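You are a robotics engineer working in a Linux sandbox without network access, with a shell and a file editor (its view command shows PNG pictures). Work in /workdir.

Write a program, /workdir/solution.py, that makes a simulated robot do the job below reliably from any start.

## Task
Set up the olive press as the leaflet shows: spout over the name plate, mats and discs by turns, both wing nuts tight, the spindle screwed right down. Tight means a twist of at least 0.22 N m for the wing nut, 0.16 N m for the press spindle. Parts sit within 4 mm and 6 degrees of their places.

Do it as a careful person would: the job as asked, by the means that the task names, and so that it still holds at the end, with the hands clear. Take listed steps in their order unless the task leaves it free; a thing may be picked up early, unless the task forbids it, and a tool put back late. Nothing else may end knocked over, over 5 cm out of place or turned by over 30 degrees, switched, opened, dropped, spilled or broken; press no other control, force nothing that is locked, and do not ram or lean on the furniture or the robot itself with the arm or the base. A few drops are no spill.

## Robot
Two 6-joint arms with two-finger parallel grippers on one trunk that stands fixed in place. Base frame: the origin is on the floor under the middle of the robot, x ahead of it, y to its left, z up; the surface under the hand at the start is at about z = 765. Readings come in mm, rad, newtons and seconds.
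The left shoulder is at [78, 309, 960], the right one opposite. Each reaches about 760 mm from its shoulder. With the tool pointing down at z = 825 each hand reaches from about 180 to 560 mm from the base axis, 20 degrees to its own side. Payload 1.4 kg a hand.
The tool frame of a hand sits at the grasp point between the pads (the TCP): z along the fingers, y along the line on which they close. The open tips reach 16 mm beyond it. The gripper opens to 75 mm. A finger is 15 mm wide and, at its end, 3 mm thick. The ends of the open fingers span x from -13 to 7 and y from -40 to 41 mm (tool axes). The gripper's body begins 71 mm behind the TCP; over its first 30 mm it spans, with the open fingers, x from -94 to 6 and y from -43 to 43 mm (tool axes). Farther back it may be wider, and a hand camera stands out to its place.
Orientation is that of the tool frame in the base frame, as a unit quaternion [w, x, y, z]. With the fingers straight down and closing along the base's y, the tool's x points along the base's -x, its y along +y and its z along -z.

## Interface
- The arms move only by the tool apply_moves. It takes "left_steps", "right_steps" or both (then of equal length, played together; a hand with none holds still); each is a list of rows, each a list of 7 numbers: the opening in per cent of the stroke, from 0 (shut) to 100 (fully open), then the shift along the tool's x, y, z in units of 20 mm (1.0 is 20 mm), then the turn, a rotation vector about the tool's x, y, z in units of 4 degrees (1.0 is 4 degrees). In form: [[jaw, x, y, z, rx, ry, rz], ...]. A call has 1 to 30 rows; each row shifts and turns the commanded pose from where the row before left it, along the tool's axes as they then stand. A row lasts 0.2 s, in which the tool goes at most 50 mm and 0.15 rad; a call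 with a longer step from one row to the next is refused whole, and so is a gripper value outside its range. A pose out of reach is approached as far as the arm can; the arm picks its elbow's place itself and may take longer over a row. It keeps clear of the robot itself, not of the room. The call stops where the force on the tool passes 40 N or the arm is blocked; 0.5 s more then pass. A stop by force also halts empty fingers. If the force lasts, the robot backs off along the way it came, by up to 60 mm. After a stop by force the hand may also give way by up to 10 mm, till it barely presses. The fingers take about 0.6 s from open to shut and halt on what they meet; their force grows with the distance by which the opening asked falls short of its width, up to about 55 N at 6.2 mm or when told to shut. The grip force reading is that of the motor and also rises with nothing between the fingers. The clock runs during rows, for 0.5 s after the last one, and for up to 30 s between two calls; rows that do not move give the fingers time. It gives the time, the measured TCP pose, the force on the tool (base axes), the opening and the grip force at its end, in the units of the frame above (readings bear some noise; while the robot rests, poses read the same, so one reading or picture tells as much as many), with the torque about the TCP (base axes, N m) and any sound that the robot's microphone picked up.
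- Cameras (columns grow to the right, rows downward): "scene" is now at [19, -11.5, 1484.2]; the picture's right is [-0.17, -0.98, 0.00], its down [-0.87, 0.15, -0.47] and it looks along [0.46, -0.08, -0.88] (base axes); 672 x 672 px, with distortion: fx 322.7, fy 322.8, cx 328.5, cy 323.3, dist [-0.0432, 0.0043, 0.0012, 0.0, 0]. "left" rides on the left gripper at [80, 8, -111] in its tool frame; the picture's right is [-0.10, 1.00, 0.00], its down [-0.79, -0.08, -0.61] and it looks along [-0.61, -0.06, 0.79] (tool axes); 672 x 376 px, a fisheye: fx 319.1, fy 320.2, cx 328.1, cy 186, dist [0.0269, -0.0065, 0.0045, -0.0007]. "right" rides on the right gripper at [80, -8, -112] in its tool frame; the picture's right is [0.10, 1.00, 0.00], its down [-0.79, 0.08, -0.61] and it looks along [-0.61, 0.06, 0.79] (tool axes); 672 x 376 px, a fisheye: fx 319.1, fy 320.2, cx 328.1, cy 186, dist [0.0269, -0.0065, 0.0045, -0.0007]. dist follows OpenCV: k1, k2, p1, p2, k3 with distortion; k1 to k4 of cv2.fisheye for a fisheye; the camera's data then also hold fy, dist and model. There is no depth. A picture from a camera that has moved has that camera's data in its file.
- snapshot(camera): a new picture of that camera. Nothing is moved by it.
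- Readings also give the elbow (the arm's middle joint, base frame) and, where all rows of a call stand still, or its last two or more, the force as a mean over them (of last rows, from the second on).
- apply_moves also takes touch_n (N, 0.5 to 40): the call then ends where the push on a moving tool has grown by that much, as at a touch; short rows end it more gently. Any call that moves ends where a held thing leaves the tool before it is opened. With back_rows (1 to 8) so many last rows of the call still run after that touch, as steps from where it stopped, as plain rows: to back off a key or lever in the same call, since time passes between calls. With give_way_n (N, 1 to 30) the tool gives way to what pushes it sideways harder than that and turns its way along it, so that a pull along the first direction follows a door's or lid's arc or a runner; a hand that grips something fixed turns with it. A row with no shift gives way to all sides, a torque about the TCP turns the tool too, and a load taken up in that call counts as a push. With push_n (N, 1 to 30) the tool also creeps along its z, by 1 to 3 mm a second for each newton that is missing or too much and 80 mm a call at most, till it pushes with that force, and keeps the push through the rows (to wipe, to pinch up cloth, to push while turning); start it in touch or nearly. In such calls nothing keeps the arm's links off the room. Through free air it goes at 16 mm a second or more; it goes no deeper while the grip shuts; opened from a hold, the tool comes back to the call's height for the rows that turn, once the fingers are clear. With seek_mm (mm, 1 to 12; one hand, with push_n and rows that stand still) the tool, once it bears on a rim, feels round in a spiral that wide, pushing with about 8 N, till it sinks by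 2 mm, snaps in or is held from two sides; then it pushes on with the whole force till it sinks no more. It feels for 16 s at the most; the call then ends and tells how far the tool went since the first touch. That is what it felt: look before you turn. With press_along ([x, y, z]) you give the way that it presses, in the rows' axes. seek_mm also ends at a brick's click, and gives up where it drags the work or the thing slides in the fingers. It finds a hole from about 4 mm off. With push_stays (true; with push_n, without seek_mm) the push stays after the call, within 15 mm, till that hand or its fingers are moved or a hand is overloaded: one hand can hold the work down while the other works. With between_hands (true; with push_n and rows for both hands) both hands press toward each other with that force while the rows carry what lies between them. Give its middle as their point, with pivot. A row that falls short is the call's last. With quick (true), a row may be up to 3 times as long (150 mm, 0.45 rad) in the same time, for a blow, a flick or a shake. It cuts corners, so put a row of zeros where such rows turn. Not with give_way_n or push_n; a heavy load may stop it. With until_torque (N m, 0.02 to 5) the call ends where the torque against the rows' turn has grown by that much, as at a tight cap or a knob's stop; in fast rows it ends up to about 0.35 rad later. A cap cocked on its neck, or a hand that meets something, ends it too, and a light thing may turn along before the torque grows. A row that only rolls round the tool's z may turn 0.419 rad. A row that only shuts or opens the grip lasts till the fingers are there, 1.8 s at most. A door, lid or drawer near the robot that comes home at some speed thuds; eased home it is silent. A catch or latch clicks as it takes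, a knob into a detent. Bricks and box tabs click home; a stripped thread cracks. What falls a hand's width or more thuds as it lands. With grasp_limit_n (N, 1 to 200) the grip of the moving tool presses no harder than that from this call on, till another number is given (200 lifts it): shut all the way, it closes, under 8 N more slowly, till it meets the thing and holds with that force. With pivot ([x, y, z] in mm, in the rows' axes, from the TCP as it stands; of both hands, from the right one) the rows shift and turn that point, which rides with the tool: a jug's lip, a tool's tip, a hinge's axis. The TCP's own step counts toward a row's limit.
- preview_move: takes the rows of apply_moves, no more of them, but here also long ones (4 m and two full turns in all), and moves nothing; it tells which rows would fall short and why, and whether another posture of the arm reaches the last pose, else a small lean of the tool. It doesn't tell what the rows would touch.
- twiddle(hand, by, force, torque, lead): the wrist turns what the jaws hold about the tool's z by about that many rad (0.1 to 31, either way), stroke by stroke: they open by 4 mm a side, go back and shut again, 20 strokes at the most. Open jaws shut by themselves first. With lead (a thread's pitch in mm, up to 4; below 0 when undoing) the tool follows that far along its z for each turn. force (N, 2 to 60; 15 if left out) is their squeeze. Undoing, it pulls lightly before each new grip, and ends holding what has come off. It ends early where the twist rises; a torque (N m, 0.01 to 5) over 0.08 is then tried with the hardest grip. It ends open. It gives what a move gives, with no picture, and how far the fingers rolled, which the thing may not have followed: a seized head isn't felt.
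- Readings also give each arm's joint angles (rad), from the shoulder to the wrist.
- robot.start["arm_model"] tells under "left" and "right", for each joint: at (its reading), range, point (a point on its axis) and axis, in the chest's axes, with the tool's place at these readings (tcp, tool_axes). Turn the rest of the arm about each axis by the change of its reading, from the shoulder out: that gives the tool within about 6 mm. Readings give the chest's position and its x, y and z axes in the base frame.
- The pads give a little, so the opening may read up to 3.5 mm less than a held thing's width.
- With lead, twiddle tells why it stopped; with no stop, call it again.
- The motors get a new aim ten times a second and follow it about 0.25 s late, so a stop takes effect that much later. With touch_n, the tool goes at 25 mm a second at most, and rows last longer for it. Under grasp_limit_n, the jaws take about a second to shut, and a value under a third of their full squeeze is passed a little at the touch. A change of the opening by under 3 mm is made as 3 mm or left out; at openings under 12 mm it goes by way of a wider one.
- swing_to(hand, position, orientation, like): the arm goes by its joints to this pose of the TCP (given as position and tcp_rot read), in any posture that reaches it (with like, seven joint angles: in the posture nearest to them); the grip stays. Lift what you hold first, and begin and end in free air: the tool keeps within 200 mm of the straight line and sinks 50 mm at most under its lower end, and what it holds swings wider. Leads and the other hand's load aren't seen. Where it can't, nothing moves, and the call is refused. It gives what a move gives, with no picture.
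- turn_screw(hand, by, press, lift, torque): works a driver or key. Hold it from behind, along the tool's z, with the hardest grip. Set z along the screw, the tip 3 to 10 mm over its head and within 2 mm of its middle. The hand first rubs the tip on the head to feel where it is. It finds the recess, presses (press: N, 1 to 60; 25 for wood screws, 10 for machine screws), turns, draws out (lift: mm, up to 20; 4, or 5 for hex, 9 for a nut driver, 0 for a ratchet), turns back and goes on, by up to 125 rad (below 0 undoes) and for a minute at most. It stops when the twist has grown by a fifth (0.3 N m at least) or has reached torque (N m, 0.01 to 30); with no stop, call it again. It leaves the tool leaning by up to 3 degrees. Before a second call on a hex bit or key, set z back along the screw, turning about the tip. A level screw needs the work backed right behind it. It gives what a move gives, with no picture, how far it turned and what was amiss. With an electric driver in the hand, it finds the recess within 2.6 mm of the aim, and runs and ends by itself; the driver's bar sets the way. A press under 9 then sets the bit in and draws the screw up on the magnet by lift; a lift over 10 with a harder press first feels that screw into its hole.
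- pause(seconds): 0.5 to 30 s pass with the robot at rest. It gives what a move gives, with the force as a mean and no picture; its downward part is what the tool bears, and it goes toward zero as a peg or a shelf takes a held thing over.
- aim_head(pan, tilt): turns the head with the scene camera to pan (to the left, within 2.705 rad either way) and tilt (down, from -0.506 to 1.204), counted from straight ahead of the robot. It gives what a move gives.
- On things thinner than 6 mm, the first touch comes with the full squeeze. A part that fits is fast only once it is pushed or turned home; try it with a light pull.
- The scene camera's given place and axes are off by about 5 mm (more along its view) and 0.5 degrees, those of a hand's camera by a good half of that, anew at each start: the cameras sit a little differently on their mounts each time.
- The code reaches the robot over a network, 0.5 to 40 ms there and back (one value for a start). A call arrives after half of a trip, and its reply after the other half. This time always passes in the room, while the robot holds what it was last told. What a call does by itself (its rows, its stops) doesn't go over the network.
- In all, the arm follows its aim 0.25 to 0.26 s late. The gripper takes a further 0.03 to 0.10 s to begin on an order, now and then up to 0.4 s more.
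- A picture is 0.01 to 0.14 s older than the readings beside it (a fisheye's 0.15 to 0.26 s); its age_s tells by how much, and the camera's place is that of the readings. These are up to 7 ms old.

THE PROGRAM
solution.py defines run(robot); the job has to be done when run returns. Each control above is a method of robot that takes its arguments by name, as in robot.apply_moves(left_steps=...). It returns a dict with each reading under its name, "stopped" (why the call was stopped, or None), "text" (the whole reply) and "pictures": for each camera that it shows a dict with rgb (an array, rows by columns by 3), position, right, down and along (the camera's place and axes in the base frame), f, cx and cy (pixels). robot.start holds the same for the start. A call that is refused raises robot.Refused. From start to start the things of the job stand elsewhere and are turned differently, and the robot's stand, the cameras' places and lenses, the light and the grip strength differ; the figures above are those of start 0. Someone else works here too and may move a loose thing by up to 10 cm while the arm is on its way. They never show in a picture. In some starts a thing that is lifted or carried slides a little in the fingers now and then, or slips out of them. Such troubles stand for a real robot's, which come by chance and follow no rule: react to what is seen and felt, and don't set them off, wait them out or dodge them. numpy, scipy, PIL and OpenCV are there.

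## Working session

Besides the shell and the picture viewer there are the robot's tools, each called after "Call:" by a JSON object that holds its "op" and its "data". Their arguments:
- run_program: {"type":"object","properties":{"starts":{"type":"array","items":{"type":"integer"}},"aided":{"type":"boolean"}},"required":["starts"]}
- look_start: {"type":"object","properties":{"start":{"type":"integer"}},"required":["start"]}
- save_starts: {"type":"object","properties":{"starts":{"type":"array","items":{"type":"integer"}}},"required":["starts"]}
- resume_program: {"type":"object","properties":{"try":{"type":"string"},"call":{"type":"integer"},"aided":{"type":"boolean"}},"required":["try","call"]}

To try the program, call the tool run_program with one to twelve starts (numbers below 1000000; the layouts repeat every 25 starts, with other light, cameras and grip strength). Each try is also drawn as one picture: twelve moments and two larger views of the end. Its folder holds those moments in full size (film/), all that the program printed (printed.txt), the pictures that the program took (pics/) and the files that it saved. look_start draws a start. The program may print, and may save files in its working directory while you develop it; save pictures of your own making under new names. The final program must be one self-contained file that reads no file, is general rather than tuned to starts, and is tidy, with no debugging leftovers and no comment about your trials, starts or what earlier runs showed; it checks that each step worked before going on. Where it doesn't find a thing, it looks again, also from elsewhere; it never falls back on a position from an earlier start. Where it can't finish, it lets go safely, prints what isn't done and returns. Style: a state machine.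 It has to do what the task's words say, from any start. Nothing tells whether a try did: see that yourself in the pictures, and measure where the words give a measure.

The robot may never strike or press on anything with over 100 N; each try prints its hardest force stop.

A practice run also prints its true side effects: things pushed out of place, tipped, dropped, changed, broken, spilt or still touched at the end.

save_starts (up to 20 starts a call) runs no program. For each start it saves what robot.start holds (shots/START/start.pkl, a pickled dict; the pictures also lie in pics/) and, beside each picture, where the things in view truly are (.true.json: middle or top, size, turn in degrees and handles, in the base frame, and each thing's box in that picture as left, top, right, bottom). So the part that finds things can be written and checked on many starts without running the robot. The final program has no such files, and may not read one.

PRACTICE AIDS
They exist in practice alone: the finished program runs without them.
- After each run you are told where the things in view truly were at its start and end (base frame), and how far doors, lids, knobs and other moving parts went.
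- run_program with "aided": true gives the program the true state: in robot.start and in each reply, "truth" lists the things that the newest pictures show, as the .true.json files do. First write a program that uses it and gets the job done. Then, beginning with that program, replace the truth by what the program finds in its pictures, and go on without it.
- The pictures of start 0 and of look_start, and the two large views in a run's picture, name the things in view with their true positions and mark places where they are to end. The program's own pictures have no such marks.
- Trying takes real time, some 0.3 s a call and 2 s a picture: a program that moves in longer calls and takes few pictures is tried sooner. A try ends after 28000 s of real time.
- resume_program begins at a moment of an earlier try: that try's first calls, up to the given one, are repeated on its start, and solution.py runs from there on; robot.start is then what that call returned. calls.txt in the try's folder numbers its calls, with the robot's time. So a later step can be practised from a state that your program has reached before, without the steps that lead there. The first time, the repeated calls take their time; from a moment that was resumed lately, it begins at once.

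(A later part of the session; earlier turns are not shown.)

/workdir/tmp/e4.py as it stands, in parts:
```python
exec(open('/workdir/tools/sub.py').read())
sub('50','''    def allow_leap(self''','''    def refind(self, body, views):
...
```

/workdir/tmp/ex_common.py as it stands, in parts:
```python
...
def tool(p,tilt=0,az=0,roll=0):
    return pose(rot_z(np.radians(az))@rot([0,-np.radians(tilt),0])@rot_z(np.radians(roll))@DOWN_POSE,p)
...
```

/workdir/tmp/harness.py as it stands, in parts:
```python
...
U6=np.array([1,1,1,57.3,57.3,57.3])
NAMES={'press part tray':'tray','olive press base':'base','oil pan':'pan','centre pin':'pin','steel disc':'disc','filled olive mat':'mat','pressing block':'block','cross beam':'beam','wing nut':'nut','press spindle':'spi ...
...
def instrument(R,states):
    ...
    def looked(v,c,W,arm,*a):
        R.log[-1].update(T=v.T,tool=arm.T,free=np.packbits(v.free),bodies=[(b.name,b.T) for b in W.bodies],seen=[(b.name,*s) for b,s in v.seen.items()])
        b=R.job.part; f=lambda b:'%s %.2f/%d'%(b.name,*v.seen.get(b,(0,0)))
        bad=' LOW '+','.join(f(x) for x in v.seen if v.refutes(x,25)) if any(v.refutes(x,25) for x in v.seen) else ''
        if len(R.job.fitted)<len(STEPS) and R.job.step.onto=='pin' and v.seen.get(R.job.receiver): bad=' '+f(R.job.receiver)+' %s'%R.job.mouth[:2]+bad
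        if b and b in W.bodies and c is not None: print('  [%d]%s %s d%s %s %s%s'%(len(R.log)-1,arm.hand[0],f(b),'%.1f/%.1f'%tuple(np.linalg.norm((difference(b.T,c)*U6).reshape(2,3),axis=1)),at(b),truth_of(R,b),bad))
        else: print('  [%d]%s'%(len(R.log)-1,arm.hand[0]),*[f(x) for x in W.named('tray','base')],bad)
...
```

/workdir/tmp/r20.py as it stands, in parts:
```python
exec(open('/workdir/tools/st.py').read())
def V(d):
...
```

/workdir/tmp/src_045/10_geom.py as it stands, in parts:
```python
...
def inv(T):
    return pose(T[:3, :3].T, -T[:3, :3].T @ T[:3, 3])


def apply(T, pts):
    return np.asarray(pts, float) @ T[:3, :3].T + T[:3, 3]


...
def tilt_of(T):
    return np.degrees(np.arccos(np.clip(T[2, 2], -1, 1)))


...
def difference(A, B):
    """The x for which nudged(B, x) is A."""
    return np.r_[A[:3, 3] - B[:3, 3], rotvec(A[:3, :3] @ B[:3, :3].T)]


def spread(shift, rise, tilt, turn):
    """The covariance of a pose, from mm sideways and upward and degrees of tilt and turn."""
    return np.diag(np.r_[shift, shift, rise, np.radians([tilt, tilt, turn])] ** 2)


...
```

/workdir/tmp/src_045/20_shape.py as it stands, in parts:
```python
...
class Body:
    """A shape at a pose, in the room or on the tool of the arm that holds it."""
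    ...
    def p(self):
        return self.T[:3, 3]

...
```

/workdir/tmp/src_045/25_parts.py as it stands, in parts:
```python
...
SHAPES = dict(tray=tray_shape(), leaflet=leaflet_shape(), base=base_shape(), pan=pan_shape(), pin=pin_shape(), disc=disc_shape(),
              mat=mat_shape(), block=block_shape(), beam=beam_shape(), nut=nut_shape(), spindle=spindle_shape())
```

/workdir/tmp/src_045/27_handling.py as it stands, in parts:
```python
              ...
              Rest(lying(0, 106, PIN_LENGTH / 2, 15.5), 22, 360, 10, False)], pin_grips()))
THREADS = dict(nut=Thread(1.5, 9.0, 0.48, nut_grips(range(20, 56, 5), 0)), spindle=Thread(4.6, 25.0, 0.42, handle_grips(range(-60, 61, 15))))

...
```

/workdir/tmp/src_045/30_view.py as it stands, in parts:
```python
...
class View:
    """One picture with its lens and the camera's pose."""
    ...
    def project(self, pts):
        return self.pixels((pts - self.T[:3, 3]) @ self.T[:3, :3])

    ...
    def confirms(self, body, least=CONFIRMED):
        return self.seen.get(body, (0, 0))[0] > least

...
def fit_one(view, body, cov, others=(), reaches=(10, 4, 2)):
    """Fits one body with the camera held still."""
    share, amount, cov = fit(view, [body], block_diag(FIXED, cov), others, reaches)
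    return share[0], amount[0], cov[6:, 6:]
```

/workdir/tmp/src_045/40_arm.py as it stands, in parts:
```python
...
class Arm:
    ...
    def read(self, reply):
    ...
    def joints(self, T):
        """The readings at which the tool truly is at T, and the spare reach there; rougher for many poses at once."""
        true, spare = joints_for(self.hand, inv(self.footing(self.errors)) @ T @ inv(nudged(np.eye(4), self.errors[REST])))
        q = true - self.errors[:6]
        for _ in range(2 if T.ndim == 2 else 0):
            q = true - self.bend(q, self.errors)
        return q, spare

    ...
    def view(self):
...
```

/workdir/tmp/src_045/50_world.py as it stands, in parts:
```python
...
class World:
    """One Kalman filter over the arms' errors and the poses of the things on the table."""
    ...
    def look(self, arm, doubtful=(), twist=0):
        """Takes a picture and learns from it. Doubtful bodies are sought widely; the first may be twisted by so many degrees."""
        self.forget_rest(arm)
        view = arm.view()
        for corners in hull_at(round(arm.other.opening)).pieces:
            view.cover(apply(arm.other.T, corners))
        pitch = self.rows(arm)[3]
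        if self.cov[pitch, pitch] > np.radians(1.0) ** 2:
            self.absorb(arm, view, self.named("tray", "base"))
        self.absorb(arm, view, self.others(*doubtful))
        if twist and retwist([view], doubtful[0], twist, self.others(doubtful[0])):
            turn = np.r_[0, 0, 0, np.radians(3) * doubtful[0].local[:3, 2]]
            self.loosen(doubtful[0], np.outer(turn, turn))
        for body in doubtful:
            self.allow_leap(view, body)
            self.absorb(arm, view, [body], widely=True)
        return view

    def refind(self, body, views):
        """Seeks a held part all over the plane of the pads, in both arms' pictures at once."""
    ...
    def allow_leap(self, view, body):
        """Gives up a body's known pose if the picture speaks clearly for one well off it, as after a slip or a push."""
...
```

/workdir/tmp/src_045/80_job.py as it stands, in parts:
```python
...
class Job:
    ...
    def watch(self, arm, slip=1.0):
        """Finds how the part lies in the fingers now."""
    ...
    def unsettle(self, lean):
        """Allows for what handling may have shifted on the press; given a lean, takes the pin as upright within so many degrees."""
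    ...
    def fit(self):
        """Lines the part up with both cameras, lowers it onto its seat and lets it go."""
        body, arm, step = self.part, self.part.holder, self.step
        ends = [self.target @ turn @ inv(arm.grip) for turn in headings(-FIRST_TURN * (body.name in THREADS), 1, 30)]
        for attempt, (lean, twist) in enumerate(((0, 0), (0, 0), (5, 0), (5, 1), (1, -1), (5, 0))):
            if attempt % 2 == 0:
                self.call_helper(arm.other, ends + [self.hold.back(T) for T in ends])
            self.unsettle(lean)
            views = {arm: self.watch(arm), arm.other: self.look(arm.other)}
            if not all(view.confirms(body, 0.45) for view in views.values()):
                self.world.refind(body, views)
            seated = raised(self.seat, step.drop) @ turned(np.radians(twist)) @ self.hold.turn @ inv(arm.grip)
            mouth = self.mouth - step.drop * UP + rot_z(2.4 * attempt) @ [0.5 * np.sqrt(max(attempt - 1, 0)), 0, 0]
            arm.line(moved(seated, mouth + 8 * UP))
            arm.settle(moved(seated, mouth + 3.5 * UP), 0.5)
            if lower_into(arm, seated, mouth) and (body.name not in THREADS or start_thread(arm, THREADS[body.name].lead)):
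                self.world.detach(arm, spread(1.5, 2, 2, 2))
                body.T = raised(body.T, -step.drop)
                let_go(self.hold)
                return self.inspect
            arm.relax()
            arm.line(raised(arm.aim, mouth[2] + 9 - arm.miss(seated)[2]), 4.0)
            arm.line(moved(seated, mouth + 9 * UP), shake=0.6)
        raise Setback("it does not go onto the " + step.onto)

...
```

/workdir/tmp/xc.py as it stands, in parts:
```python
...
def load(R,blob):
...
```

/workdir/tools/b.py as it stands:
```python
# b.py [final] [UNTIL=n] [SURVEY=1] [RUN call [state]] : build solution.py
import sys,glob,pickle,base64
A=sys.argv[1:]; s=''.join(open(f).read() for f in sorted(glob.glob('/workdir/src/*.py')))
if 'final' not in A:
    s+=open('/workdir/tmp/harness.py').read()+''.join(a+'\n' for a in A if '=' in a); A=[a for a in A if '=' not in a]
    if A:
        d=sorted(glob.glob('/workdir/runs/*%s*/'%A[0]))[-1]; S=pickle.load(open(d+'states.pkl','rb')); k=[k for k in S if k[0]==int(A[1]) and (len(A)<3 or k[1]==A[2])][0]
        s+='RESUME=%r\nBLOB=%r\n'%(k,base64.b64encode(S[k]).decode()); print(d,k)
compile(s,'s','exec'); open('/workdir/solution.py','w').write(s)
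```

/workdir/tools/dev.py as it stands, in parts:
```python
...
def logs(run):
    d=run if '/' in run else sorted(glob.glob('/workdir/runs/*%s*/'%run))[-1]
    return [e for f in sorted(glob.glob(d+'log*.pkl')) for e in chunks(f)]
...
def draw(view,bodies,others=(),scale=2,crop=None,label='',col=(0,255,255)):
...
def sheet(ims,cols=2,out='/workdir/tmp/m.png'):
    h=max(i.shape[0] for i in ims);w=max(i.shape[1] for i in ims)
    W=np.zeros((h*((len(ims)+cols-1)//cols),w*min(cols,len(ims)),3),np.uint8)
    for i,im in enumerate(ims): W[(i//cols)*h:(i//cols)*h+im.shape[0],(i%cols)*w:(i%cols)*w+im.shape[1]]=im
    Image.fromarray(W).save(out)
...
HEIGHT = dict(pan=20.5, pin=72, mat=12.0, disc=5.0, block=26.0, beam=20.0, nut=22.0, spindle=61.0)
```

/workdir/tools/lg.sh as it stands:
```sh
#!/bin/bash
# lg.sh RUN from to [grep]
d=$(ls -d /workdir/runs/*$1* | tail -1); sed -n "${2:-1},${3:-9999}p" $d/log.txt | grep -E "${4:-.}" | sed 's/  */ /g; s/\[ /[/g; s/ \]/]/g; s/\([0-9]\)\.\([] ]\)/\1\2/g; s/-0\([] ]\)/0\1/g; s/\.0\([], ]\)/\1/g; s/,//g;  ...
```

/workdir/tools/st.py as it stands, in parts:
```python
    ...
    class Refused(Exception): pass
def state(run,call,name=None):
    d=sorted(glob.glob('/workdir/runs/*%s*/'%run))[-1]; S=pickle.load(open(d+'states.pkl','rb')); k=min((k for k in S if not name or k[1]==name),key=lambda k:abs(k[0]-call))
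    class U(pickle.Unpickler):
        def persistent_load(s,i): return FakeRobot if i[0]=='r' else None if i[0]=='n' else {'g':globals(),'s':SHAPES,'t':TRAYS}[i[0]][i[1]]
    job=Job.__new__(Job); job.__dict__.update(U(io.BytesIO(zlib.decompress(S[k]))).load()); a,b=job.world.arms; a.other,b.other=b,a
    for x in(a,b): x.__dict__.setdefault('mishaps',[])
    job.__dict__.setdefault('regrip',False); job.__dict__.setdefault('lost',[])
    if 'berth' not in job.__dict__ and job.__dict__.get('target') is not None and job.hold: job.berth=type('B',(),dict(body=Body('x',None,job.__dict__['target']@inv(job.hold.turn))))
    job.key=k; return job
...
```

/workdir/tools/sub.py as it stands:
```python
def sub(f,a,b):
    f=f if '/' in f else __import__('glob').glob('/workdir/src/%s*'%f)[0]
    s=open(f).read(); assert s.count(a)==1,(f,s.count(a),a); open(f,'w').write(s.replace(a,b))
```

```bash
cd /workdir; cat > tmp/r23.py <<'E'
exec(open('/workdir/tools/dev.py').read())
import re
def V(d):
    v=View(dict(d['pic'],rgb=cv2.imdecode(d['pic']['rgb'],1))); v.T=d['T']; v.free=np.unpackbits(d['free']).reshape(v.free.shape); return v
out=[]
for run in sorted(glob.glob('runs/04[1-5]_*/')+glob.glob('runs/035_*/')):
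    txt=open(run+'log.txt').read().split('\n'); L=logs(run); st=None; held=False; prev=None
    for l in txt:
        m=re.match(r'\d+ \d+s (\w+) (\w+) ?(\w)?',l)
        if m: st,name,hand=m[1],m[2],m[3]; held=st in('FIT','SET_DOWN')
        if l.startswith('  closed') and st=='PICK': held=True
        m=re.match(r'  \[(\d+)\](\w) (\w+) ([\d.]+)/(\d+) d([\d.]+)/([\d.]+) \[([^\]]*)\]',l)
        if not m or st not in('PICK','FIT','SET_DOWN'): continue
        d=L[int(m[1])]; p=np.array(m[8].split(),float); T=min((B for k,B in d['bodies'] if k==name),key=lambda B:np.linalg.norm(B[:3,3]-p))
        if held:
            if m[2]==hand: tool=d['tool']
            pre=None if st=='PICK' else tool@local
            out.append(dict(run=run[5:-1],i=int(m[1]),st=st,name=name,own=m[2]==hand,share=float(m[4]),d=(float(m[6]),float(m[7])),T=T,pre=pre,before=prev,tool=tool,log=d,line=l))
            local=inv(tool)@T
            if st=='SET_DOWN': held=False
        prev=T
pickle.dump([o for o in out if o['name'] in('pin','beam','spindle') or o['d'][0]>4.5],open('tmp/held.pkl','wb')); print(len(out))
E
python tmp/r23.py; cat > tmp/r24.py <<'E'
exec(open('/workdir/tools/dev.py').read())
def V(d):
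    v=View(dict(d['pic'],rgb=cv2.imdecode(d['pic']['rgb'],1))); v.T=d['T']; v.free=np.unpackbits(d['free']).reshape(v.free.shape); return v
O=pickle.load(open('tmp/held.pkl','rb')); ims=[]
for o in sorted(O,key=lambda o:(o['name'],o['own'])):
    if o['pre'] is None or not(o['d'][0]>6 or o['d'][1]>5) or o['name']=='pan' and o['d'][0]<4.5: continue
    v=V(o['log']); others=[Body(n,SHAPES[n],T) for n,T in o['log']['bodies'] if not np.allclose(T,o['T'])]
    r=[fit_one(v,Body(o['name'],SHAPES[o['name']],T),spread(.7,.7,1,1),others,(4,3,2))[:2] for T in(o['pre'],o['T'])]
    print(o['name'],'own' if o['own'] else 'hlp',o['run'][:3]+o['run'][-4:],o['st'][0],o['i'],o['d'],'pre %.2f/%d post %.2f/%d'%(*r[0],*r[1]),'gain %.1f'%((r[1][0]-.33)*r[1][1]-(r[0][0]-.33)*r[0][1]),'t%.0f>%.0f'%(tilt_of(o['pre']),tilt_of(o['T'])),'z%.0f>%.0f'%(o['pre'][2,3],o['T'][2,3]),' '.join(o['line'].split('TRUE')[1].split()[2:5:2]) if 'TRUE' in o['line'] else '')
    if (o['run'][-3:],o['i']) in(('119',40),('124',21),('101',72),('101',70)) and o['run'][2]=='5':
        for T in(o['pre'],o['T']):
            b=Body(o['name'],SHAPES[o['name']],T); r=55 if o['name']=='pin' else 165; ims.append(draw(v,[b],others,scale=160/r,crop=(v.project(apply(o['pre'],(0,0,25))),r),label='%s'%o['i']))
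sheet(ims,4)
E
python tmp/r24.py
```

```text
2483
beam hlp 035t125 F 57 (6.8, 3.7) pre 0.19/71 post 0.76/70 gain 40.0 t1>4 z939>934 
beam hlp 035t125 F 59 (11.3, 6.5) pre 0.14/87 post 0.77/79 gain 50.8 t7>0 z925>936 
beam hlp 035t131 F 57 (8.1, 7.1) pre 0.25/82 post 0.77/76 gain 40.5 t4>1 z926>933 
beam hlp 035t131 F 59 (7.8, 4.9) pre 0.26/79 post 0.75/70 gain 34.9 t4>0 z930>937 
beam hlp 041t150 F 66 (8.5, 5.2) pre 0.18/88 post 0.76/77 gain 46.6 t4>0 z928>936 
beam hlp 041t150 F 68 (8.9, 5.4) pre 0.26/89 post 0.71/80 gain 36.9 t4>1 z929>937 
beam hlp 041t151 F 60 (17.6, 2.0) pre 0.30/67 post 0.73/79 gain 34.0 t3>1 z953>935 
beam hlp 041t161 F 57 (7.6, 4.8) pre 0.20/50 post 0.91/50 gain 35.7 t4>1 z930>935 
beam hlp 041t166 F 73 (3.3, 5.3) pre 0.21/54 post 0.80/50 gain 30.5 t0>5 z939>942 
beam hlp 042t106 F 71 (7.7, 6.5) pre 0.11/75 post 0.73/67 gain 43.5 t0>5 z939>945 z936.0 t6
beam hlp 042t106 F 73 (12.3, 7.9) pre 0.22/84 post 0.74/81 gain 42.6 t7>1 z924>934 z934.0 t1
beam hlp 043t117 F 86 (7.4, 4.5) pre 0.22/84 post 0.71/77 gain 38.2 t4>1 z929>936 z936.0 t1
beam hlp 044t191 F 59 (2.9, 5.4) pre 0.25/54 post 0.85/55 gain 33.5 t0>5 z941>940 
beam hlp 045t101 F 71 (6.2, 2.7) pre 0.21/70 post 0.73/77 gain 39.1 t2>1 z932>935 z934.0 t0
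beam hlp 045t101 F 73 (19.6, 8.0) pre 0.25/109 post 0.48/109 gain 25.1 t6>2 z953>935 z934.0 t1
beam hlp 045t101 F 75 (9.4, 5.0) pre 0.38/108 post 0.42/122 gain 5.6 t0>5 z934>940 z929.0 t2
beam hlp 045t101 F 77 (7.0, 5.8) pre 0.20/82 post 0.46/80 gain 21.2 t1>5 z935>930 z926.0 t6
beam hlp 045t101 F 79 (19.6, 8.8) pre 0.18/77 post 0.51/93 gain 28.5 t7>2 z951>932 z932.0 t1
beam hlp 045t101 F 85 (20.1, 11.8) pre 0.25/110 post 0.46/108 gain 23.4 t5>7 z950>930 z919.0 t5
beam hlp 045t101 F 87 (16.3, 8.0) pre 0.19/108 post 0.44/104 gain 27.1 t8>2 z917>933 z929.0 t3
beam own 035t125 F 58 (9.6, 6.6) pre 0.47/105 post 0.62/98 gain 14.0 t0>7 z935>925 
beam own 035t131 F 56 (11.5, 6.1) pre 0.39/99 post 0.53/96 gain 13.2 t0>4 z938>926 
beam own 035t131 F 58 (7.1, 4.1) pre 0.37/102 post 0.60/95 gain 21.8 t0>4 z937>930 
beam own 041t150 F 65 (10.7, 3.6) pre 0.47/96 post 0.60/98 gain 13.7 t1>4 z939>928 
beam own 041t150 F 67 (8.4, 4.4) pre 0.36/104 post 0.60/99 gain 24.1 t0>4 z937>929 
beam own 041t151 F 59 (16.0, 3.6) pre 0.28/85 post 0.47/19 gain 7.2 t1>3 z937>953 
beam own 041t155 F 63 (8.6, 7.6) pre 0.51/60 post 0.67/84 gain 17.7 t0>8 z943>934 
beam own 041t161 F 56 (8.8, 4.0) pre 0.27/113 post 0.45/114 gain 20.5 t0>4 z940>930 
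beam own 042t106 F 72 (10.8, 6.7) pre 0.31/110 post 0.51/105 gain 21.1 t0>7 z935>924 z934.0 t1
beam own 043t117 F 83 (7.3, 2.2) pre 0.38/94 post 0.48/101 gain 10.8 t0>2 z940>932 z935.0 t1
beam own 043t117 F 85 (6.9, 4.1) pre 0.34/101 post 0.62/96 gain 26.8 t0>4 z936>929 z936.0 t1
beam own 045t101 F 68 (6.5, 2.8) pre 0.11/91 post 0.60/89 gain 44.5 t1>2 z938>931 z932.0 t1
beam own 045t101 F 70 (7.2, 1.6) pre 0.38/93 post 0.60/90 gain 19.9 t0>2 z935>932 z934.0 t0
beam own 045t101 F 72 (18.6, 5.9) pre 0.42/93 post 0.57/87 gain 12.6 t0>6 z935>953 z934.0 t1
beam own 045t101 F 78 (15.6, 6.9) pre 0.29/27 post 0.50/86 gain 16.1 t1>7 z935>951 z932.0 t1
beam own 045t101 F 84 (17.9, 5.3) pre 0.09/89 post 0.48/33 gain 26.3 t0>5 z932>950 z919.0 t5
beam own 045t101 F 86 (18.4, 8.0) pre 0.09/77 post 0.45/66 gain 26.6 t0>8 z936>917 z929.0 t3
beam own 045t103 F 61 (9.6, 8.3) pre 0.61/62 post 0.73/67 gain 9.3 t0>3 z939>939 z938.0 t2
mat own 042t103 S 54 (4.9, 10.9) pre 0.41/158 post 0.76/160 gain 55.4 t0>11 z794>797 z789.0 t169
nut own 043t118 F 99 (6.9, 3.9) pre 0.27/59 post 0.36/59 gain 5.4 t0>4 z938>941 z936.0 t31
nut own 043t118 F 101 (8.7, 15.0) pre 0.18/60 post 0.35/59 gain 10.4 t0>15 z934>936 z929.0 t43
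pan own 035t129 F 8 (5.0, 7.3) pre 0.65/232 post 0.70/233 gain 13.6 t0>1 z810>810 
pan own 044t184 F 11 (4.9, 14.5) pre 0.66/210 post 0.65/209 gain -1.8 t1>1 z808>808 
pin hlp 041t155 F 18 (16.2, 17.0) pre 0.20/25 post 0.64/22 gain 10.1 t15>2 z820>820 
pin hlp 043t111 F 15 (17.7, 13.7) pre 0.33/24 post 0.65/24 gain 7.9 t0>13 z826>831 z811.0 t2
pin hlp 043t117 F 32 (14.5, 10.1) pre 0.17/45 post 0.42/34 gain 10.2 t3>7 z821>819 z820.0 t7
pin hlp 043t118 F 15 (3.4, 5.9) pre 0.38/25 post 0.80/23 gain 9.9 t0>6 z818>820 z820.0 t5
pin hlp 045t116 F 25 (14.4, 11.8) pre 0.20/40 post 0.61/37 gain 15.9 t9>3 z823>822 z822.0 t4
pin hlp 045t119 F 39 (22.5, 10.4) pre 0.14/49 post 0.74/35 gain 24.1 t2>8 z818>820 z820.0 t8
pin hlp 045t119 F 41 (23.4, 14.9) pre 0.16/47 post 0.74/37 gain 23.3 t14>1 z824>818 z819.0 t1
pin hlp 045t119 F 43 (9.5, 8.8) pre 0.23/45 post 0.39/45 gain 7.4 t14>7 z823>822 z819.0 t2
pin own 041t155 F 17 (13.2, 15.0) pre 0.58/48 post 0.66/53 gain 5.9 t0>15 z818>820 
pin own 042t101 F 19 (6.2, 0.8) pre 0.62/43 post 0.63/43 gain 0.3 t1>0 z818>817 z820.0 t4
pin own 042t107 F 13 (10.1, 4.0) pre 0.46/39 post 0.62/46 gain 8.6 t0>4 z821>813 z808.0 t2
pin own 043t115 F 24 (10.2, 3.0) pre 0.59/58 post 0.69/65 gain 8.4 t0>3 z823>819 z821.0 t172
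pin own 045t112 F 14 (9.2, 5.6) pre 0.38/40 post 0.57/42 gain 8.4 t1>5 z822>813 z807.0 t2
pin own 045t116 F 24 (10.1, 8.7) pre 0.45/54 post 0.57/53 gain 6.0 t0>9 z822>823 z822.0 t4
pin own 045t119 S 30 (11.0, 5.6) pre 0.61/58 post 0.79/55 gain 9.6 t90>84 z801>791 z793.0 t90
pin own 045t119 F 38 (10.1, 2.8) pre 0.56/60 post 0.70/59 gain 7.9 t0>2 z822>818 z820.0 t8
pin own 045t119 F 40 (23.9, 14.5) pre 0.49/42 post 0.69/42 gain 8.7 t0>14 z818>824 z819.0 t1
pin own 045t119 F 42 (24.0, 14.0) pre 0.48/44 post 0.65/43 gain 7.2 t0>14 z819>823 z819.0 t2
pin own 045t124 F 21 (11.3, 10.8) pre 0.57/50 post 0.60/51 gain 2.1 t0>11 z823>823 z823.0 t4
spindle hlp 041t153 F 128 (5.8, 8.5) pre 0.53/60 post 0.59/61 gain 3.8 t1>5 z924>925 
spindle hlp 041t162 F 131 (15.9, 5.9) pre 0.15/55 post 0.46/67 gain 19.0 t0>3 z932>917 
spindle hlp 042t101 F 112 (4.8, 5.6) pre 0.61/62 post 0.68/62 gain 4.2 t6>10 z920>919 z919.0 t1
spindle hlp 042t102 F 109 (3.2, 5.2) pre 0.25/55 post 0.52/50 gain 14.1 t2>2 z925>922 z921.0 t3
spindle hlp 042t107 F 90 (6.6, 6.8) pre 0.40/54 post 0.53/47 gain 5.7 t3>7 z926>920 z924.0 t6
spindle hlp 044t189 F 126 (0.9, 5.4) pre 0.41/37 post 0.65/34 gain 8.0 t2>1 z923>924 
spindle own 041t153 F 129 (6.2, 8.6) pre 0.26/92 post 0.68/91 gain 38.8 t0>6 z926>927 
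spindle own 041t162 F 132 (4.9, 19.1) pre 0.28/105 post 0.63/115 gain 40.6 t1>4 z921>920 
spindle own 042t101 F 111 (9.3, 7.4) pre 0.16/93 post 0.50/99 gain 32.7 t0>6 z925>920 z919.0 t1
spindle own 042t101 S 148 (4.0, 6.4) pre 0.58/48 post 0.71/46 gain 5.8 t92>87 z810>807 z797.0 t88
spindle own 042t102 F 124 (4.2, 6.0) pre 0.43/47 post 0.69/42 gain 10.4 t0>2 z924>926 z924.0 t2
spindle own 042t107 F 91 (7.5, 6.6) pre 0.18/53 post 0.63/44 gain 21.4 t1>6 z922>929 z924.0 t6
```

View /workdir/tmp/m.png

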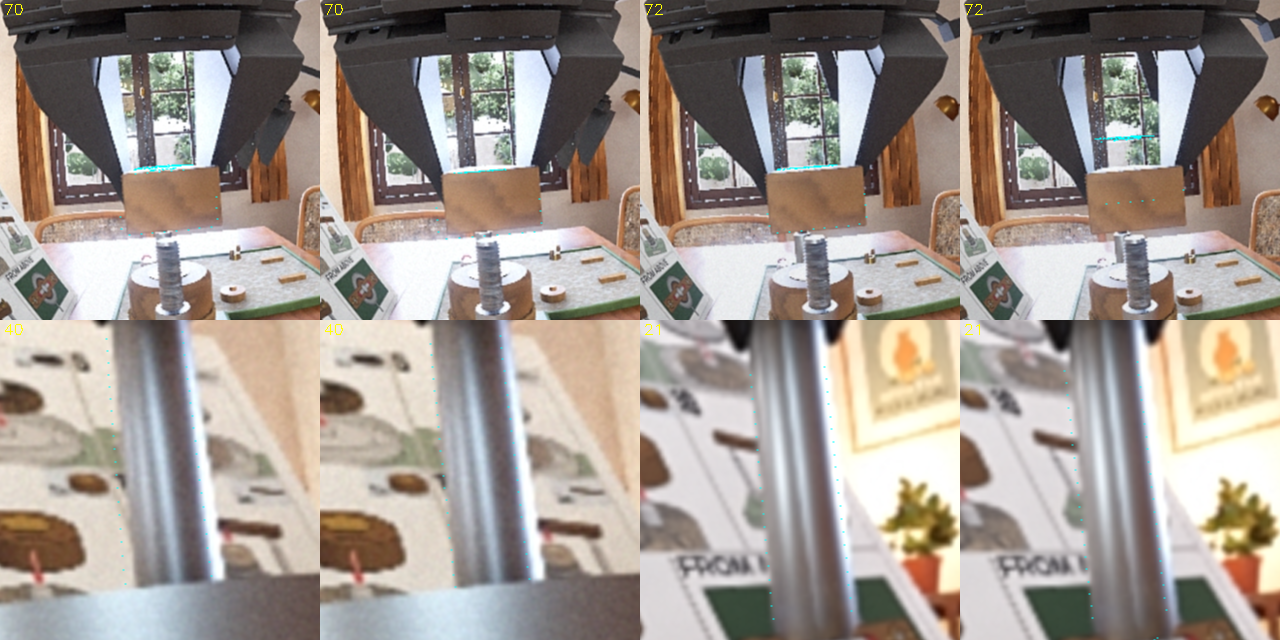

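```bash
cd /workdir; python - <<'E'
exec(open('/workdir/tools/sub.py').read())
sub('50','''            self.allow_leap(view, body)
''','''            # A hand's own camera cannot tell how far a long part has swung in its fingers.
            if body is not arm.held or body.name not in ("pin", "beam"):
                self.allow_leap(view, body)
''')
E
cat > tmp/r25.py <<'E'
exec(open('/workdir/tools/st.py').read())
O=pickle.load(open('tmp/held.pkl','rb'))
import re
for o in O:
    if not(o['st']=='FIT' and o['own'] and o['name'] in('pin','beam') and (o['d'][0]>5 or o['d'][1]>4)): continue
    txt=open('runs/%s/log.txt'%o['run']).read().split('\n'); j=txt.index(o['line'])
    if 'FIT' not in txt[j-1]: continue
    job=state(o['run'],int(txt[j-1].split()[0]),'fit'); b=job.part; arm=b.holder; d=o['log']; n=[0]
    class R:
        def snapshot(s,camera): n[0]+=1; return dict(pictures={camera:dict(d['pic'],rgb=cv2.imdecode(d['pic']['rgb'],1))})
    arm.robot=R(); T=b.T; job.unsettle(0); v=job.watch(arm)
    nxt=[p for p in O if p['run']==o['run'] and p['i']>o['i'] and not p['own']][0]['T']; f=lambda A,B:'%.1f/%.1f'%tuple(np.linalg.norm((difference(A,B)*U6).reshape(2,3),axis=1))
    print(o['name'],o['run'],o['i'],'old d',o['d'],'new d',f(b.T,T),'share %.2f looks %d'%(v.seen[b][0],n[0]),'| vs helper: before',f(T,nxt),'old',f(o['T'],nxt),'new',f(b.T,nxt))
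E
python tmp/r25.py
```

```text
beam 035_start131 56 old d (11.5, 6.1) new d 2.2/2.5 share 0.42 looks 1 | vs helper: before 5.6/1.4 old 8.1/7.1 new 5.4/3.2
beam 041_start150 65 old d (10.7, 3.6) new d 0.8/0.6 share 0.46 looks 1 | vs helper: before 3.3/2.8 old 8.5/5.2 new 3.9/2.7
beam 041_start151 59 old d (16.0, 3.6) new d 1.3/0.1 share 0.29 looks 1 | vs helper: before 2.0/1.8 old 17.6/2.0 new 2.1/1.7
beam 041_start155 63 old d (8.6, 7.6) new d 7.8/5.5 share 0.69 looks 1 | vs helper: before 8.2/6.4 old 0.4/1.2 new 0.6/0.9
beam 041_start161 56 old d (8.8, 4.0) new d 2.1/2.9 share 0.34 looks 1 | vs helper: before 3.8/1.7 old 7.6/4.8 new 3.2/2.7
pin 042_start101 19 old d (6.2, 0.8) new d 6.0/0.7 share 0.63 looks 1 | vs helper: before 4.3/3.1 old 3.5/3.7 new 3.4/3.7
pin 042_start107 13 old d (10.1, 4.0) new d 2.3/2.0 share 0.48 looks 1 | vs helper: before 11.0/4.4 old 2.6/0.4 new 10.9/6.4
pin 043_start115 24 old d (10.2, 3.0) new d 1.7/0.4 share 0.60 looks 1 | vs helper: before 9.6/2.5 old 0.8/0.6 new 8.9/2.4
beam 043_start117 83 old d (7.3, 2.2) new d 2.0/2.7 share 0.41 looks 1 | vs helper: before 4.2/2.5 old 3.6/3.3 new 5.3/3.8Traceback (most recent call last):
  File "/workdir/tmp/r25.py", line 8, in <module>
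    job=state(o['run'],int(txt[j-1].split()[0]),'fit'); b=job.part; arm=b.holder; d=o['log']; n=[0]
  File "<string>", line 10, in state
AttributeError: Can't get attribute 'Refused' on <module '__main__' from '/workdir/tmp/r25.py'>
```

```bash
cd /workdir; sed -i 's/^def state(run/Refused=FakeRobot.Refused\ndef state(run/' tools/st.py; python tmp/r25.py | tail -8; for r in 042_start107 045_start112 043_start111 045_start103; do n=$(grep -n "PICK pin" runs/$r/log.txt | head -1 | cut -d: -f1); echo $r; W=140 tools/lg.sh $r $n $((n+11)); done
```

```text
beam 043_start117 83 old d (7.3, 2.2) new d 2.0/2.7 share 0.41 looks 1 | vs helper: before 4.2/2.5 old 3.6/3.3 new 5.3/3.8
beam 045_start101 68 old d (6.5, 2.8) new d 5.9/2.1 share 0.64 looks 1 | vs helper: before 4.1/1.4 old 2.6/1.7 new 1.9/1.9
beam 045_start101 80 old d (5.9, 3.0) new d 5.0/2.8 share 0.52 looks 1 | vs helper: before 6.7/3.1 old 2.9/2.4 new 4.5/2.9
beam 045_start103 61 old d (9.6, 8.3) new d 1.3/2.5 share 0.60 looks 1 | vs helper: before 9.6/8.6 old 4.1/1.1 new 8.4/6.9
pin 045_start112 14 old d (9.2, 5.6) new d 5.9/4.4 share 0.48 looks 1 | vs helper: before 14.1/2.5 old 5.1/3.0 new 14.8/6.9
pin 045_start116 24 old d (10.1, 8.7) new d 5.3/3.6 share 0.54 looks 1 | vs helper: before 4.6/3.2 old 14.4/11.8 new 9.2/6.4
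pin 045_start119 38 old d (10.1, 2.8) new d 6.0/2.5 share 0.60 looks 1 | vs helper: before 13.4/7.7 old 22.5/10.4 new 18.1/10.1
pin 045_start124 21 old d (11.3, 10.8) new d 4.4/3.0 share 0.57 looks 1 | vs helper: before 14.6/13.1 old 5.8/5.0 new 10.3/10.3
042_start107
50 487s PICK pin right w12 o28 p19 h19
 [11]r pin 0.70/42 d1.3/0.8 [339 117.7 773.1] y18 t0.5 T [343 118] z773 y-86 t0
 closed 10.7 miss [-0.4 -0.8 -1.1]
 [12]r pin 0.71/40 d1.1/0.8 [338.6 116.6 799.4] y18 t0.3 T [343 116] z800 y-86 t0
64 521s CARRY pin 
Setback with the pin: DROPPED ('drop' 'carry' 0.9) at [508 -53.2 890.4].
66 534s RECOVER pin 
66 534s CARRY pin 
68 537s FIT pin right w12 o28 p19 h78
 [13]r pin 0.63/46 d10.1/4 [505.9 -66.1 813] y80 t4 T [510 -61] z808 y-20 t2
 [14]l pin 0.59/27 d2.6/0.4 [506 -64.4 811.1] y80 t4.4 T [510 -61] z808 y-20 t2
 settle 4 lower True mouth [-0.3 -0.3 10.2] from [-0.4 0.5 2.8] to [-0.9 -0.2 3]
045_start112
56 766s PICK pin right w12 o28 p20 h100
 [12]r pin 0.67/42 d0.4/0.1 [332.9 127.5 772.7] y101 t0.4 T [338 131] z773 y-88 t0
 closed 10.8 miss [0.2 -0.5 -0.6]
 [13]r pin 0.68/40 d0.8/1.1 [331.7 127.2 798.9] y102 t1.4 T [336 131] z800 y-88 t0
69 801s CARRY pin 
Setback with the pin: DROPPED ('drop' 'carry' 0.07) at [349.9 115.3 866.7].
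71 808s RECOVER pin 
71 808s CARRY pin 
73 822s FIT pin right w13 o29 p20 h-9
 [14]r pin 0.56/42 d9.2/5.6 [503.2 -62.8 813.1] y-9 t4.9 T [511 -60] z807 y163 t2
 [15]l pin 0.84/29 d5.1/3 [507.2 -62.9 809.8] y-9 t1.9 T [511 -60] z807 y163 t2
 settle 4 lower True mouth [0.9 0.4 10.2] from [-0.2 -0.5 1.5] to [1.1 -0.5 3.1]
043_start111
55 461s PICK pin right w12 o28 p20 h10
 [12]r pin 0.65/42 d0.3/0.2 [320.9 124.3 772.6] y11 t0.4 T [323 128] z773 y-92 t0 LOW leaflet 0.15/42
 closed 10.9 miss [-0.1 -0.7 -1.5]
 [13]r pin 0.64/41 d0.7/0.4 [319.5 123.7 799.3] y10 t0.1 T [322 128] z800 y-92 t1
67 486s CARRY pin 
Setback with the pin: DROPPED ('drop' 'carry' 0.04) at [330.2 117.5 862.9].
69 490s RECOVER pin 
69 490s CARRY pin 
71 499s FIT pin right w12 o28 p20 h58
 [14]r pin 0.27/41 d0.6/0.2 [506.6 -64.3 825.6] y59 t0.3 T [505 -66] z811 y-47 t2
 [15]l pin 0.65/24 d17.7/13.7 [498.6 -79.2 830.9] y60 t13.5 T [505 -66] z811 y-47 t2
 settle 4 STOP 83 stopped in row 5 (right hand): the held thing left the tool; the commanded pose is now the measured one
045_start103
54 775s PICK pin right w12 o28 p20 h99
 [12]r pin 0.61/43 d0.9/0.3 [345.1 122 772.6] y100 t0.7 T [345 124] z773 y-91 t0
 closed 10.8 miss [-0.6 1.6 2.2]
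 [13]r pin 0.51/49 d10.0/13.8 [347 111.4 801.5] y101 t14.5 T [344 124] z784 y-91 t0
68 810s CARRY pin 
Setback with the pin: DROPPED ('drop' 'carry' 0.28) at [400.8 58.8 890].
70 820s RECOVER pin 
71 822s LOCATE pin 
 [14]l base 0.64/182 tray 0.69/210 tray 0.54/76 
77 839s LOCATE pin 
 [15]l base 0.69/70 tray 0.74/192 tray 0.30/69 
80 870s LOCATE pin 
```

```bash
cd /workdir; python - <<'E'
exec(open('/workdir/tools/sub.py').read())
sub('50','''            # A hand's own camera cannot tell how far a long part has swung in its fingers.
            if body is not arm.held or body.name not in ("pin", "beam"):
''','''            if body is not arm.held or body.name not in SLENDER:
''')
sub('27','''THREADS = dict(''','''# A hand's own camera cannot tell how far these have slid or swung in its fingers; that takes the other camera too.
SLENDER = ("pin", "beam")
THREADS = dict(''')
sub('80','if not all(view.confirms(body, 0.45) for view in views.values()):','if body.name in SLENDER or not all(view.confirms(body, 0.45) for view in views.values()):')
E
cat > tmp/r26.py <<'E'
exec(open('/workdir/tools/st.py').read())
O=pickle.load(open('tmp/held.pkl','rb')); name=sys.argv[1]; E=[]
rf=World.refind
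for k,o in enumerate(O):
    if not(o['st']=='FIT' and o['own'] and o['name']==name): continue
    txt=open('runs/%s/log.txt'%o['run']).read().split('\n'); j=txt.index(o['line'])
    if 'FIT' not in txt[j-1]: continue
    h=[p for p in O[k:k+3] if p['run']==o['run'] and not p['own']]
    if not h: continue
    h=h[0]
    try: job=state(o['run'],int(txt[j-1].split()[0]),'fit')
    except Exception as e: continue
    b=job.part; arm=b.holder
    if not arm or job.key[0]!=int(txt[j-1].split()[0]): continue
    D={arm.hand:o['log'],arm.other.hand:h['log']}
    class R:
        def snapshot(s,camera): d=D[camera]; return dict(pictures={camera:dict(d['pic'],rgb=cv2.imdecode(d['pic']['rgb'],1))})
    arm.robot=arm.other.robot=R(); H=arm.other; q=H.joints(h['log']['tool'])[0]; H.travel+=np.linalg.norm(q-H.q); H.q=q; H.opening=74.5
    job.unsettle(0); views={arm:job.watch(arm),H:job.look(H)}; T1=b.T; job.world.refind(b,views); T2=b.T
    f=lambda A,B:np.linalg.norm((difference(A,B)*U6).reshape(2,3),axis=1)
    def err(T,base):
        tr=[t for t in (h['log']['truth'] or [])+(o['log']['truth'] or [])]; t=[t for t in tr if NAMES.get(t['name'])==name]; tb=[t for t in tr if NAMES.get(t['name'])=='base']
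        if not t or not tb: return np.array([np.nan,np.nan])
        t=t[0]; c=apply(T,(0,0,HEIGHT[name]/2))-np.r_[base[:2,3]-tb[0]['centre'][:2],0]; return np.array([np.linalg.norm(c-t['centre']),abs(tilt_of(T)-min(t['tilt'],180-t['tilt']))])
    e=[err(h['T'],[B for n,B in h['log']['bodies'] if n=='base'][0]),err(T1,job.base.T),err(T2,job.base.T)]; E.append(e)
    low=[x for x in txt[j:j+5] if 'lower' in x]
    if f(T2,h['T'])[0]>2.5 or f(T2,T1)[0]>0 or e[2][0]>4: print(o['run'],o['i'],'vs log',f(T2,h['T']).round(1),'refind',f(T2,T1).round(1),'err old/mid/new',*np.round(e,1),low and low[0].split('lower ')[1][0],flush=True)
E=np.array(E); print(len(E),'mean err',np.nanmean(E,0).round(2).tolist())
E
(timeout 570 python tmp/r26.py pin > tmp/o1.txt 2>&1 & timeout 570 python tmp/r26.py beam > tmp/o2.txt 2>&1; wait); cat tmp/o1.txt; echo; cat tmp/o2.txt
```

```text
041_start155 13 vs log [5.8 5.2] refind [0. 0.] err old/mid/new [nan nan] [nan nan] [nan nan] F
042_start106 18 vs log [0. 0.] refind [0. 0.] err old/mid/new [4.2 4.8] [4.2 4.8] [4.2 4.8] T
042_start107 13 vs log [3.7 3.6] refind [13.1  2.4] err old/mid/new [3.  2.4] [12.9  0.4] [0.4 1.2] T
043_start106 52 vs log [12.6 11.6] refind [12.6 11.8] err old/mid/new [12.  16.6] [12.1 16.5] [8.2 7.7] T
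043_start111 14 vs log [22.3 15. ] refind [22.4 15.3] err old/mid/new [18.9 11.5] [18.9 11.8] [0.6 0.1] []
043_start115 24 vs log [4.2 5.8] refind [0. 0.] err old/mid/new [4.  5.5] [3.4 0.2] [3.4 0.2] T
043_start117 31 vs log [4.9 4.3] refind [0. 0.] err old/mid/new [2.9 0.3] [1.6 0.5] [1.6 0.5] T
044_start190 13 vs log [3.  4.3] refind [0. 0.] err old/mid/new [nan nan] [nan nan] [nan nan] T
044_start191 16 vs log [2.8 3.2] refind [0. 0.] err old/mid/new [nan nan] [nan nan] [nan nan] T
045_start102 20 vs log [0.2 0.1] refind [0. 0.] err old/mid/new [4.1 1. ] [4.3 1.1] [4.3 1.1] T

035_start131 56 vs log [3.4 1.8] refind [0. 0.] err old/mid/new [nan nan] [nan nan] [nan nan] F
042_start106 70 vs log [0.2 0.1] refind [0. 0.] err old/mid/new [4.2 1.2] [4.4 1.2] [4.4 1.2] F
045_start101 68 vs log [4.5 3.7] refind [0. 0.] err old/mid/new [0.9 0.1] [4.9 1.3] [4.9 1.3] F
```

```bash
cd /workdir && diff -r src tmp/src_045; ls src; python tools/b.py final && python -m py_compile solution.py && wc solution.py && grep -n -i -E "harness|chaos|truth|pickle|open\(" solution.py | head
```

```text
diff -r src/27_handling.py tmp/src_045/27_handling.py
89,90d88
< # A hand's own camera cannot tell how far these have slid or swung in its fingers; that takes the other camera too.
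< SLENDER = ("pin", "beam")
diff -r src/50_world.py tmp/src_045/50_world.py
128,129c128
<             if body is not arm.held or body.name not in SLENDER:
<                 self.allow_leap(view, body)
---
>             self.allow_leap(view, body)
diff -r src/80_job.py tmp/src_045/80_job.py
294c294
<             if body.name in SLENDER or not all(view.confirms(body, 0.45) for view in views.values()):
---
>             if not all(view.confirms(body, 0.45) for view in views.values()):
10_geom.py
20_shape.py
25_parts.py
27_handling.py
30_view.py
32_search.py
35_hand.py
40_arm.py
50_world.py
55_find.py
60_plan.py
65_moves.py
70_skills.py
80_job.py
  2265  13781 108590 solution.py
```

```bash
cd /workdir && rm -rf tmp/src_046 && cp -r src tmp/src_046 && head -40 solution.py && tail -30 solution.py
```

```text
"""Sets up the olive press: pan, pin, mats and discs by turns, block, beam, both wing nuts and the spindle.

Things are found by fitting edge models of them to the cameras' pictures. One Kalman filter holds their poses
together with the errors of the soft arms, so that each picture improves both. The state machine is Job, at the end:

    survey -> locate -> pick -> carry -> fit -> inspect -> (reach -> screw) -> ... -> finish

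with choose between the steps, set_down for a new grip and recover after whatever did not work.
Lengths are in mm, forces in N and torques in N m; poses are 4 x 4 matrices in the base frame.
"""
import collections
import contextlib
import copy
import functools
import itertools

import cv2
import numpy as np
from scipy.linalg import block_diag
from scipy.ndimage import maximum_filter1d
from scipy.spatial import ConvexHull, Delaunay
from scipy.spatial.transform import Rotation

UP = np.array([0.0, 0.0, 1.0])
DOWN_POSE = np.diag([-1.0, 1.0, -1.0])
PAD = (1.0, 0.0, 7.0)


class Setback(Exception):
    """A step did not work; the state machine looks again and goes on from what it sees."""


class Interrupted(Setback):
    """A move ended early."""


def unit(v):
    v = np.asarray(v, float)
    return v / (np.linalg.norm(v, axis=-1, keepdims=True) + 1e-12)

            self.errand[0].mishaps.append(self.errand[1])
        for arm in self.world.arms:
            if arm.held and arm.opening < self.hold.grip.width - 8:
                self.lose(arm.held)
            if not arm.held and arm.jaw == 0:
                arm.set_jaws(min(max(arm.opening + 10, self.hold.opening), STROKE))
        self.regrip |= self.troubles % 2 == 0
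        if self.troubles % 3 == 0 and self.part in self.loose(self.step.name) and not (self.part.holder or self.strokes):
            self.lose(self.part)
        return self.choose

    def finish(self):
        """Puts down what is held, takes the hands clear and tells what is left undone."""
        self.regrip = True
        with contextlib.suppress(*self.hitches):
            if self.part and self.part.holder:
                self.carry()
                self.set_down()
        for arm in self.world.arms:
            with contextlib.suppress(*self.hitches):
                arm.set_jaws(max(arm.jaw, min(arm.opening + 10, STROKE)))
                if arm.held:
                    self.lose(arm.held)
                self.park(arm)
        undone = [step.name for step in STEPS[len(self.fitted):]]
        print("Not done: %s." % ", ".join(undone) if undone else "The press is set up.")


def run(robot):
    Job(robot).run()
```

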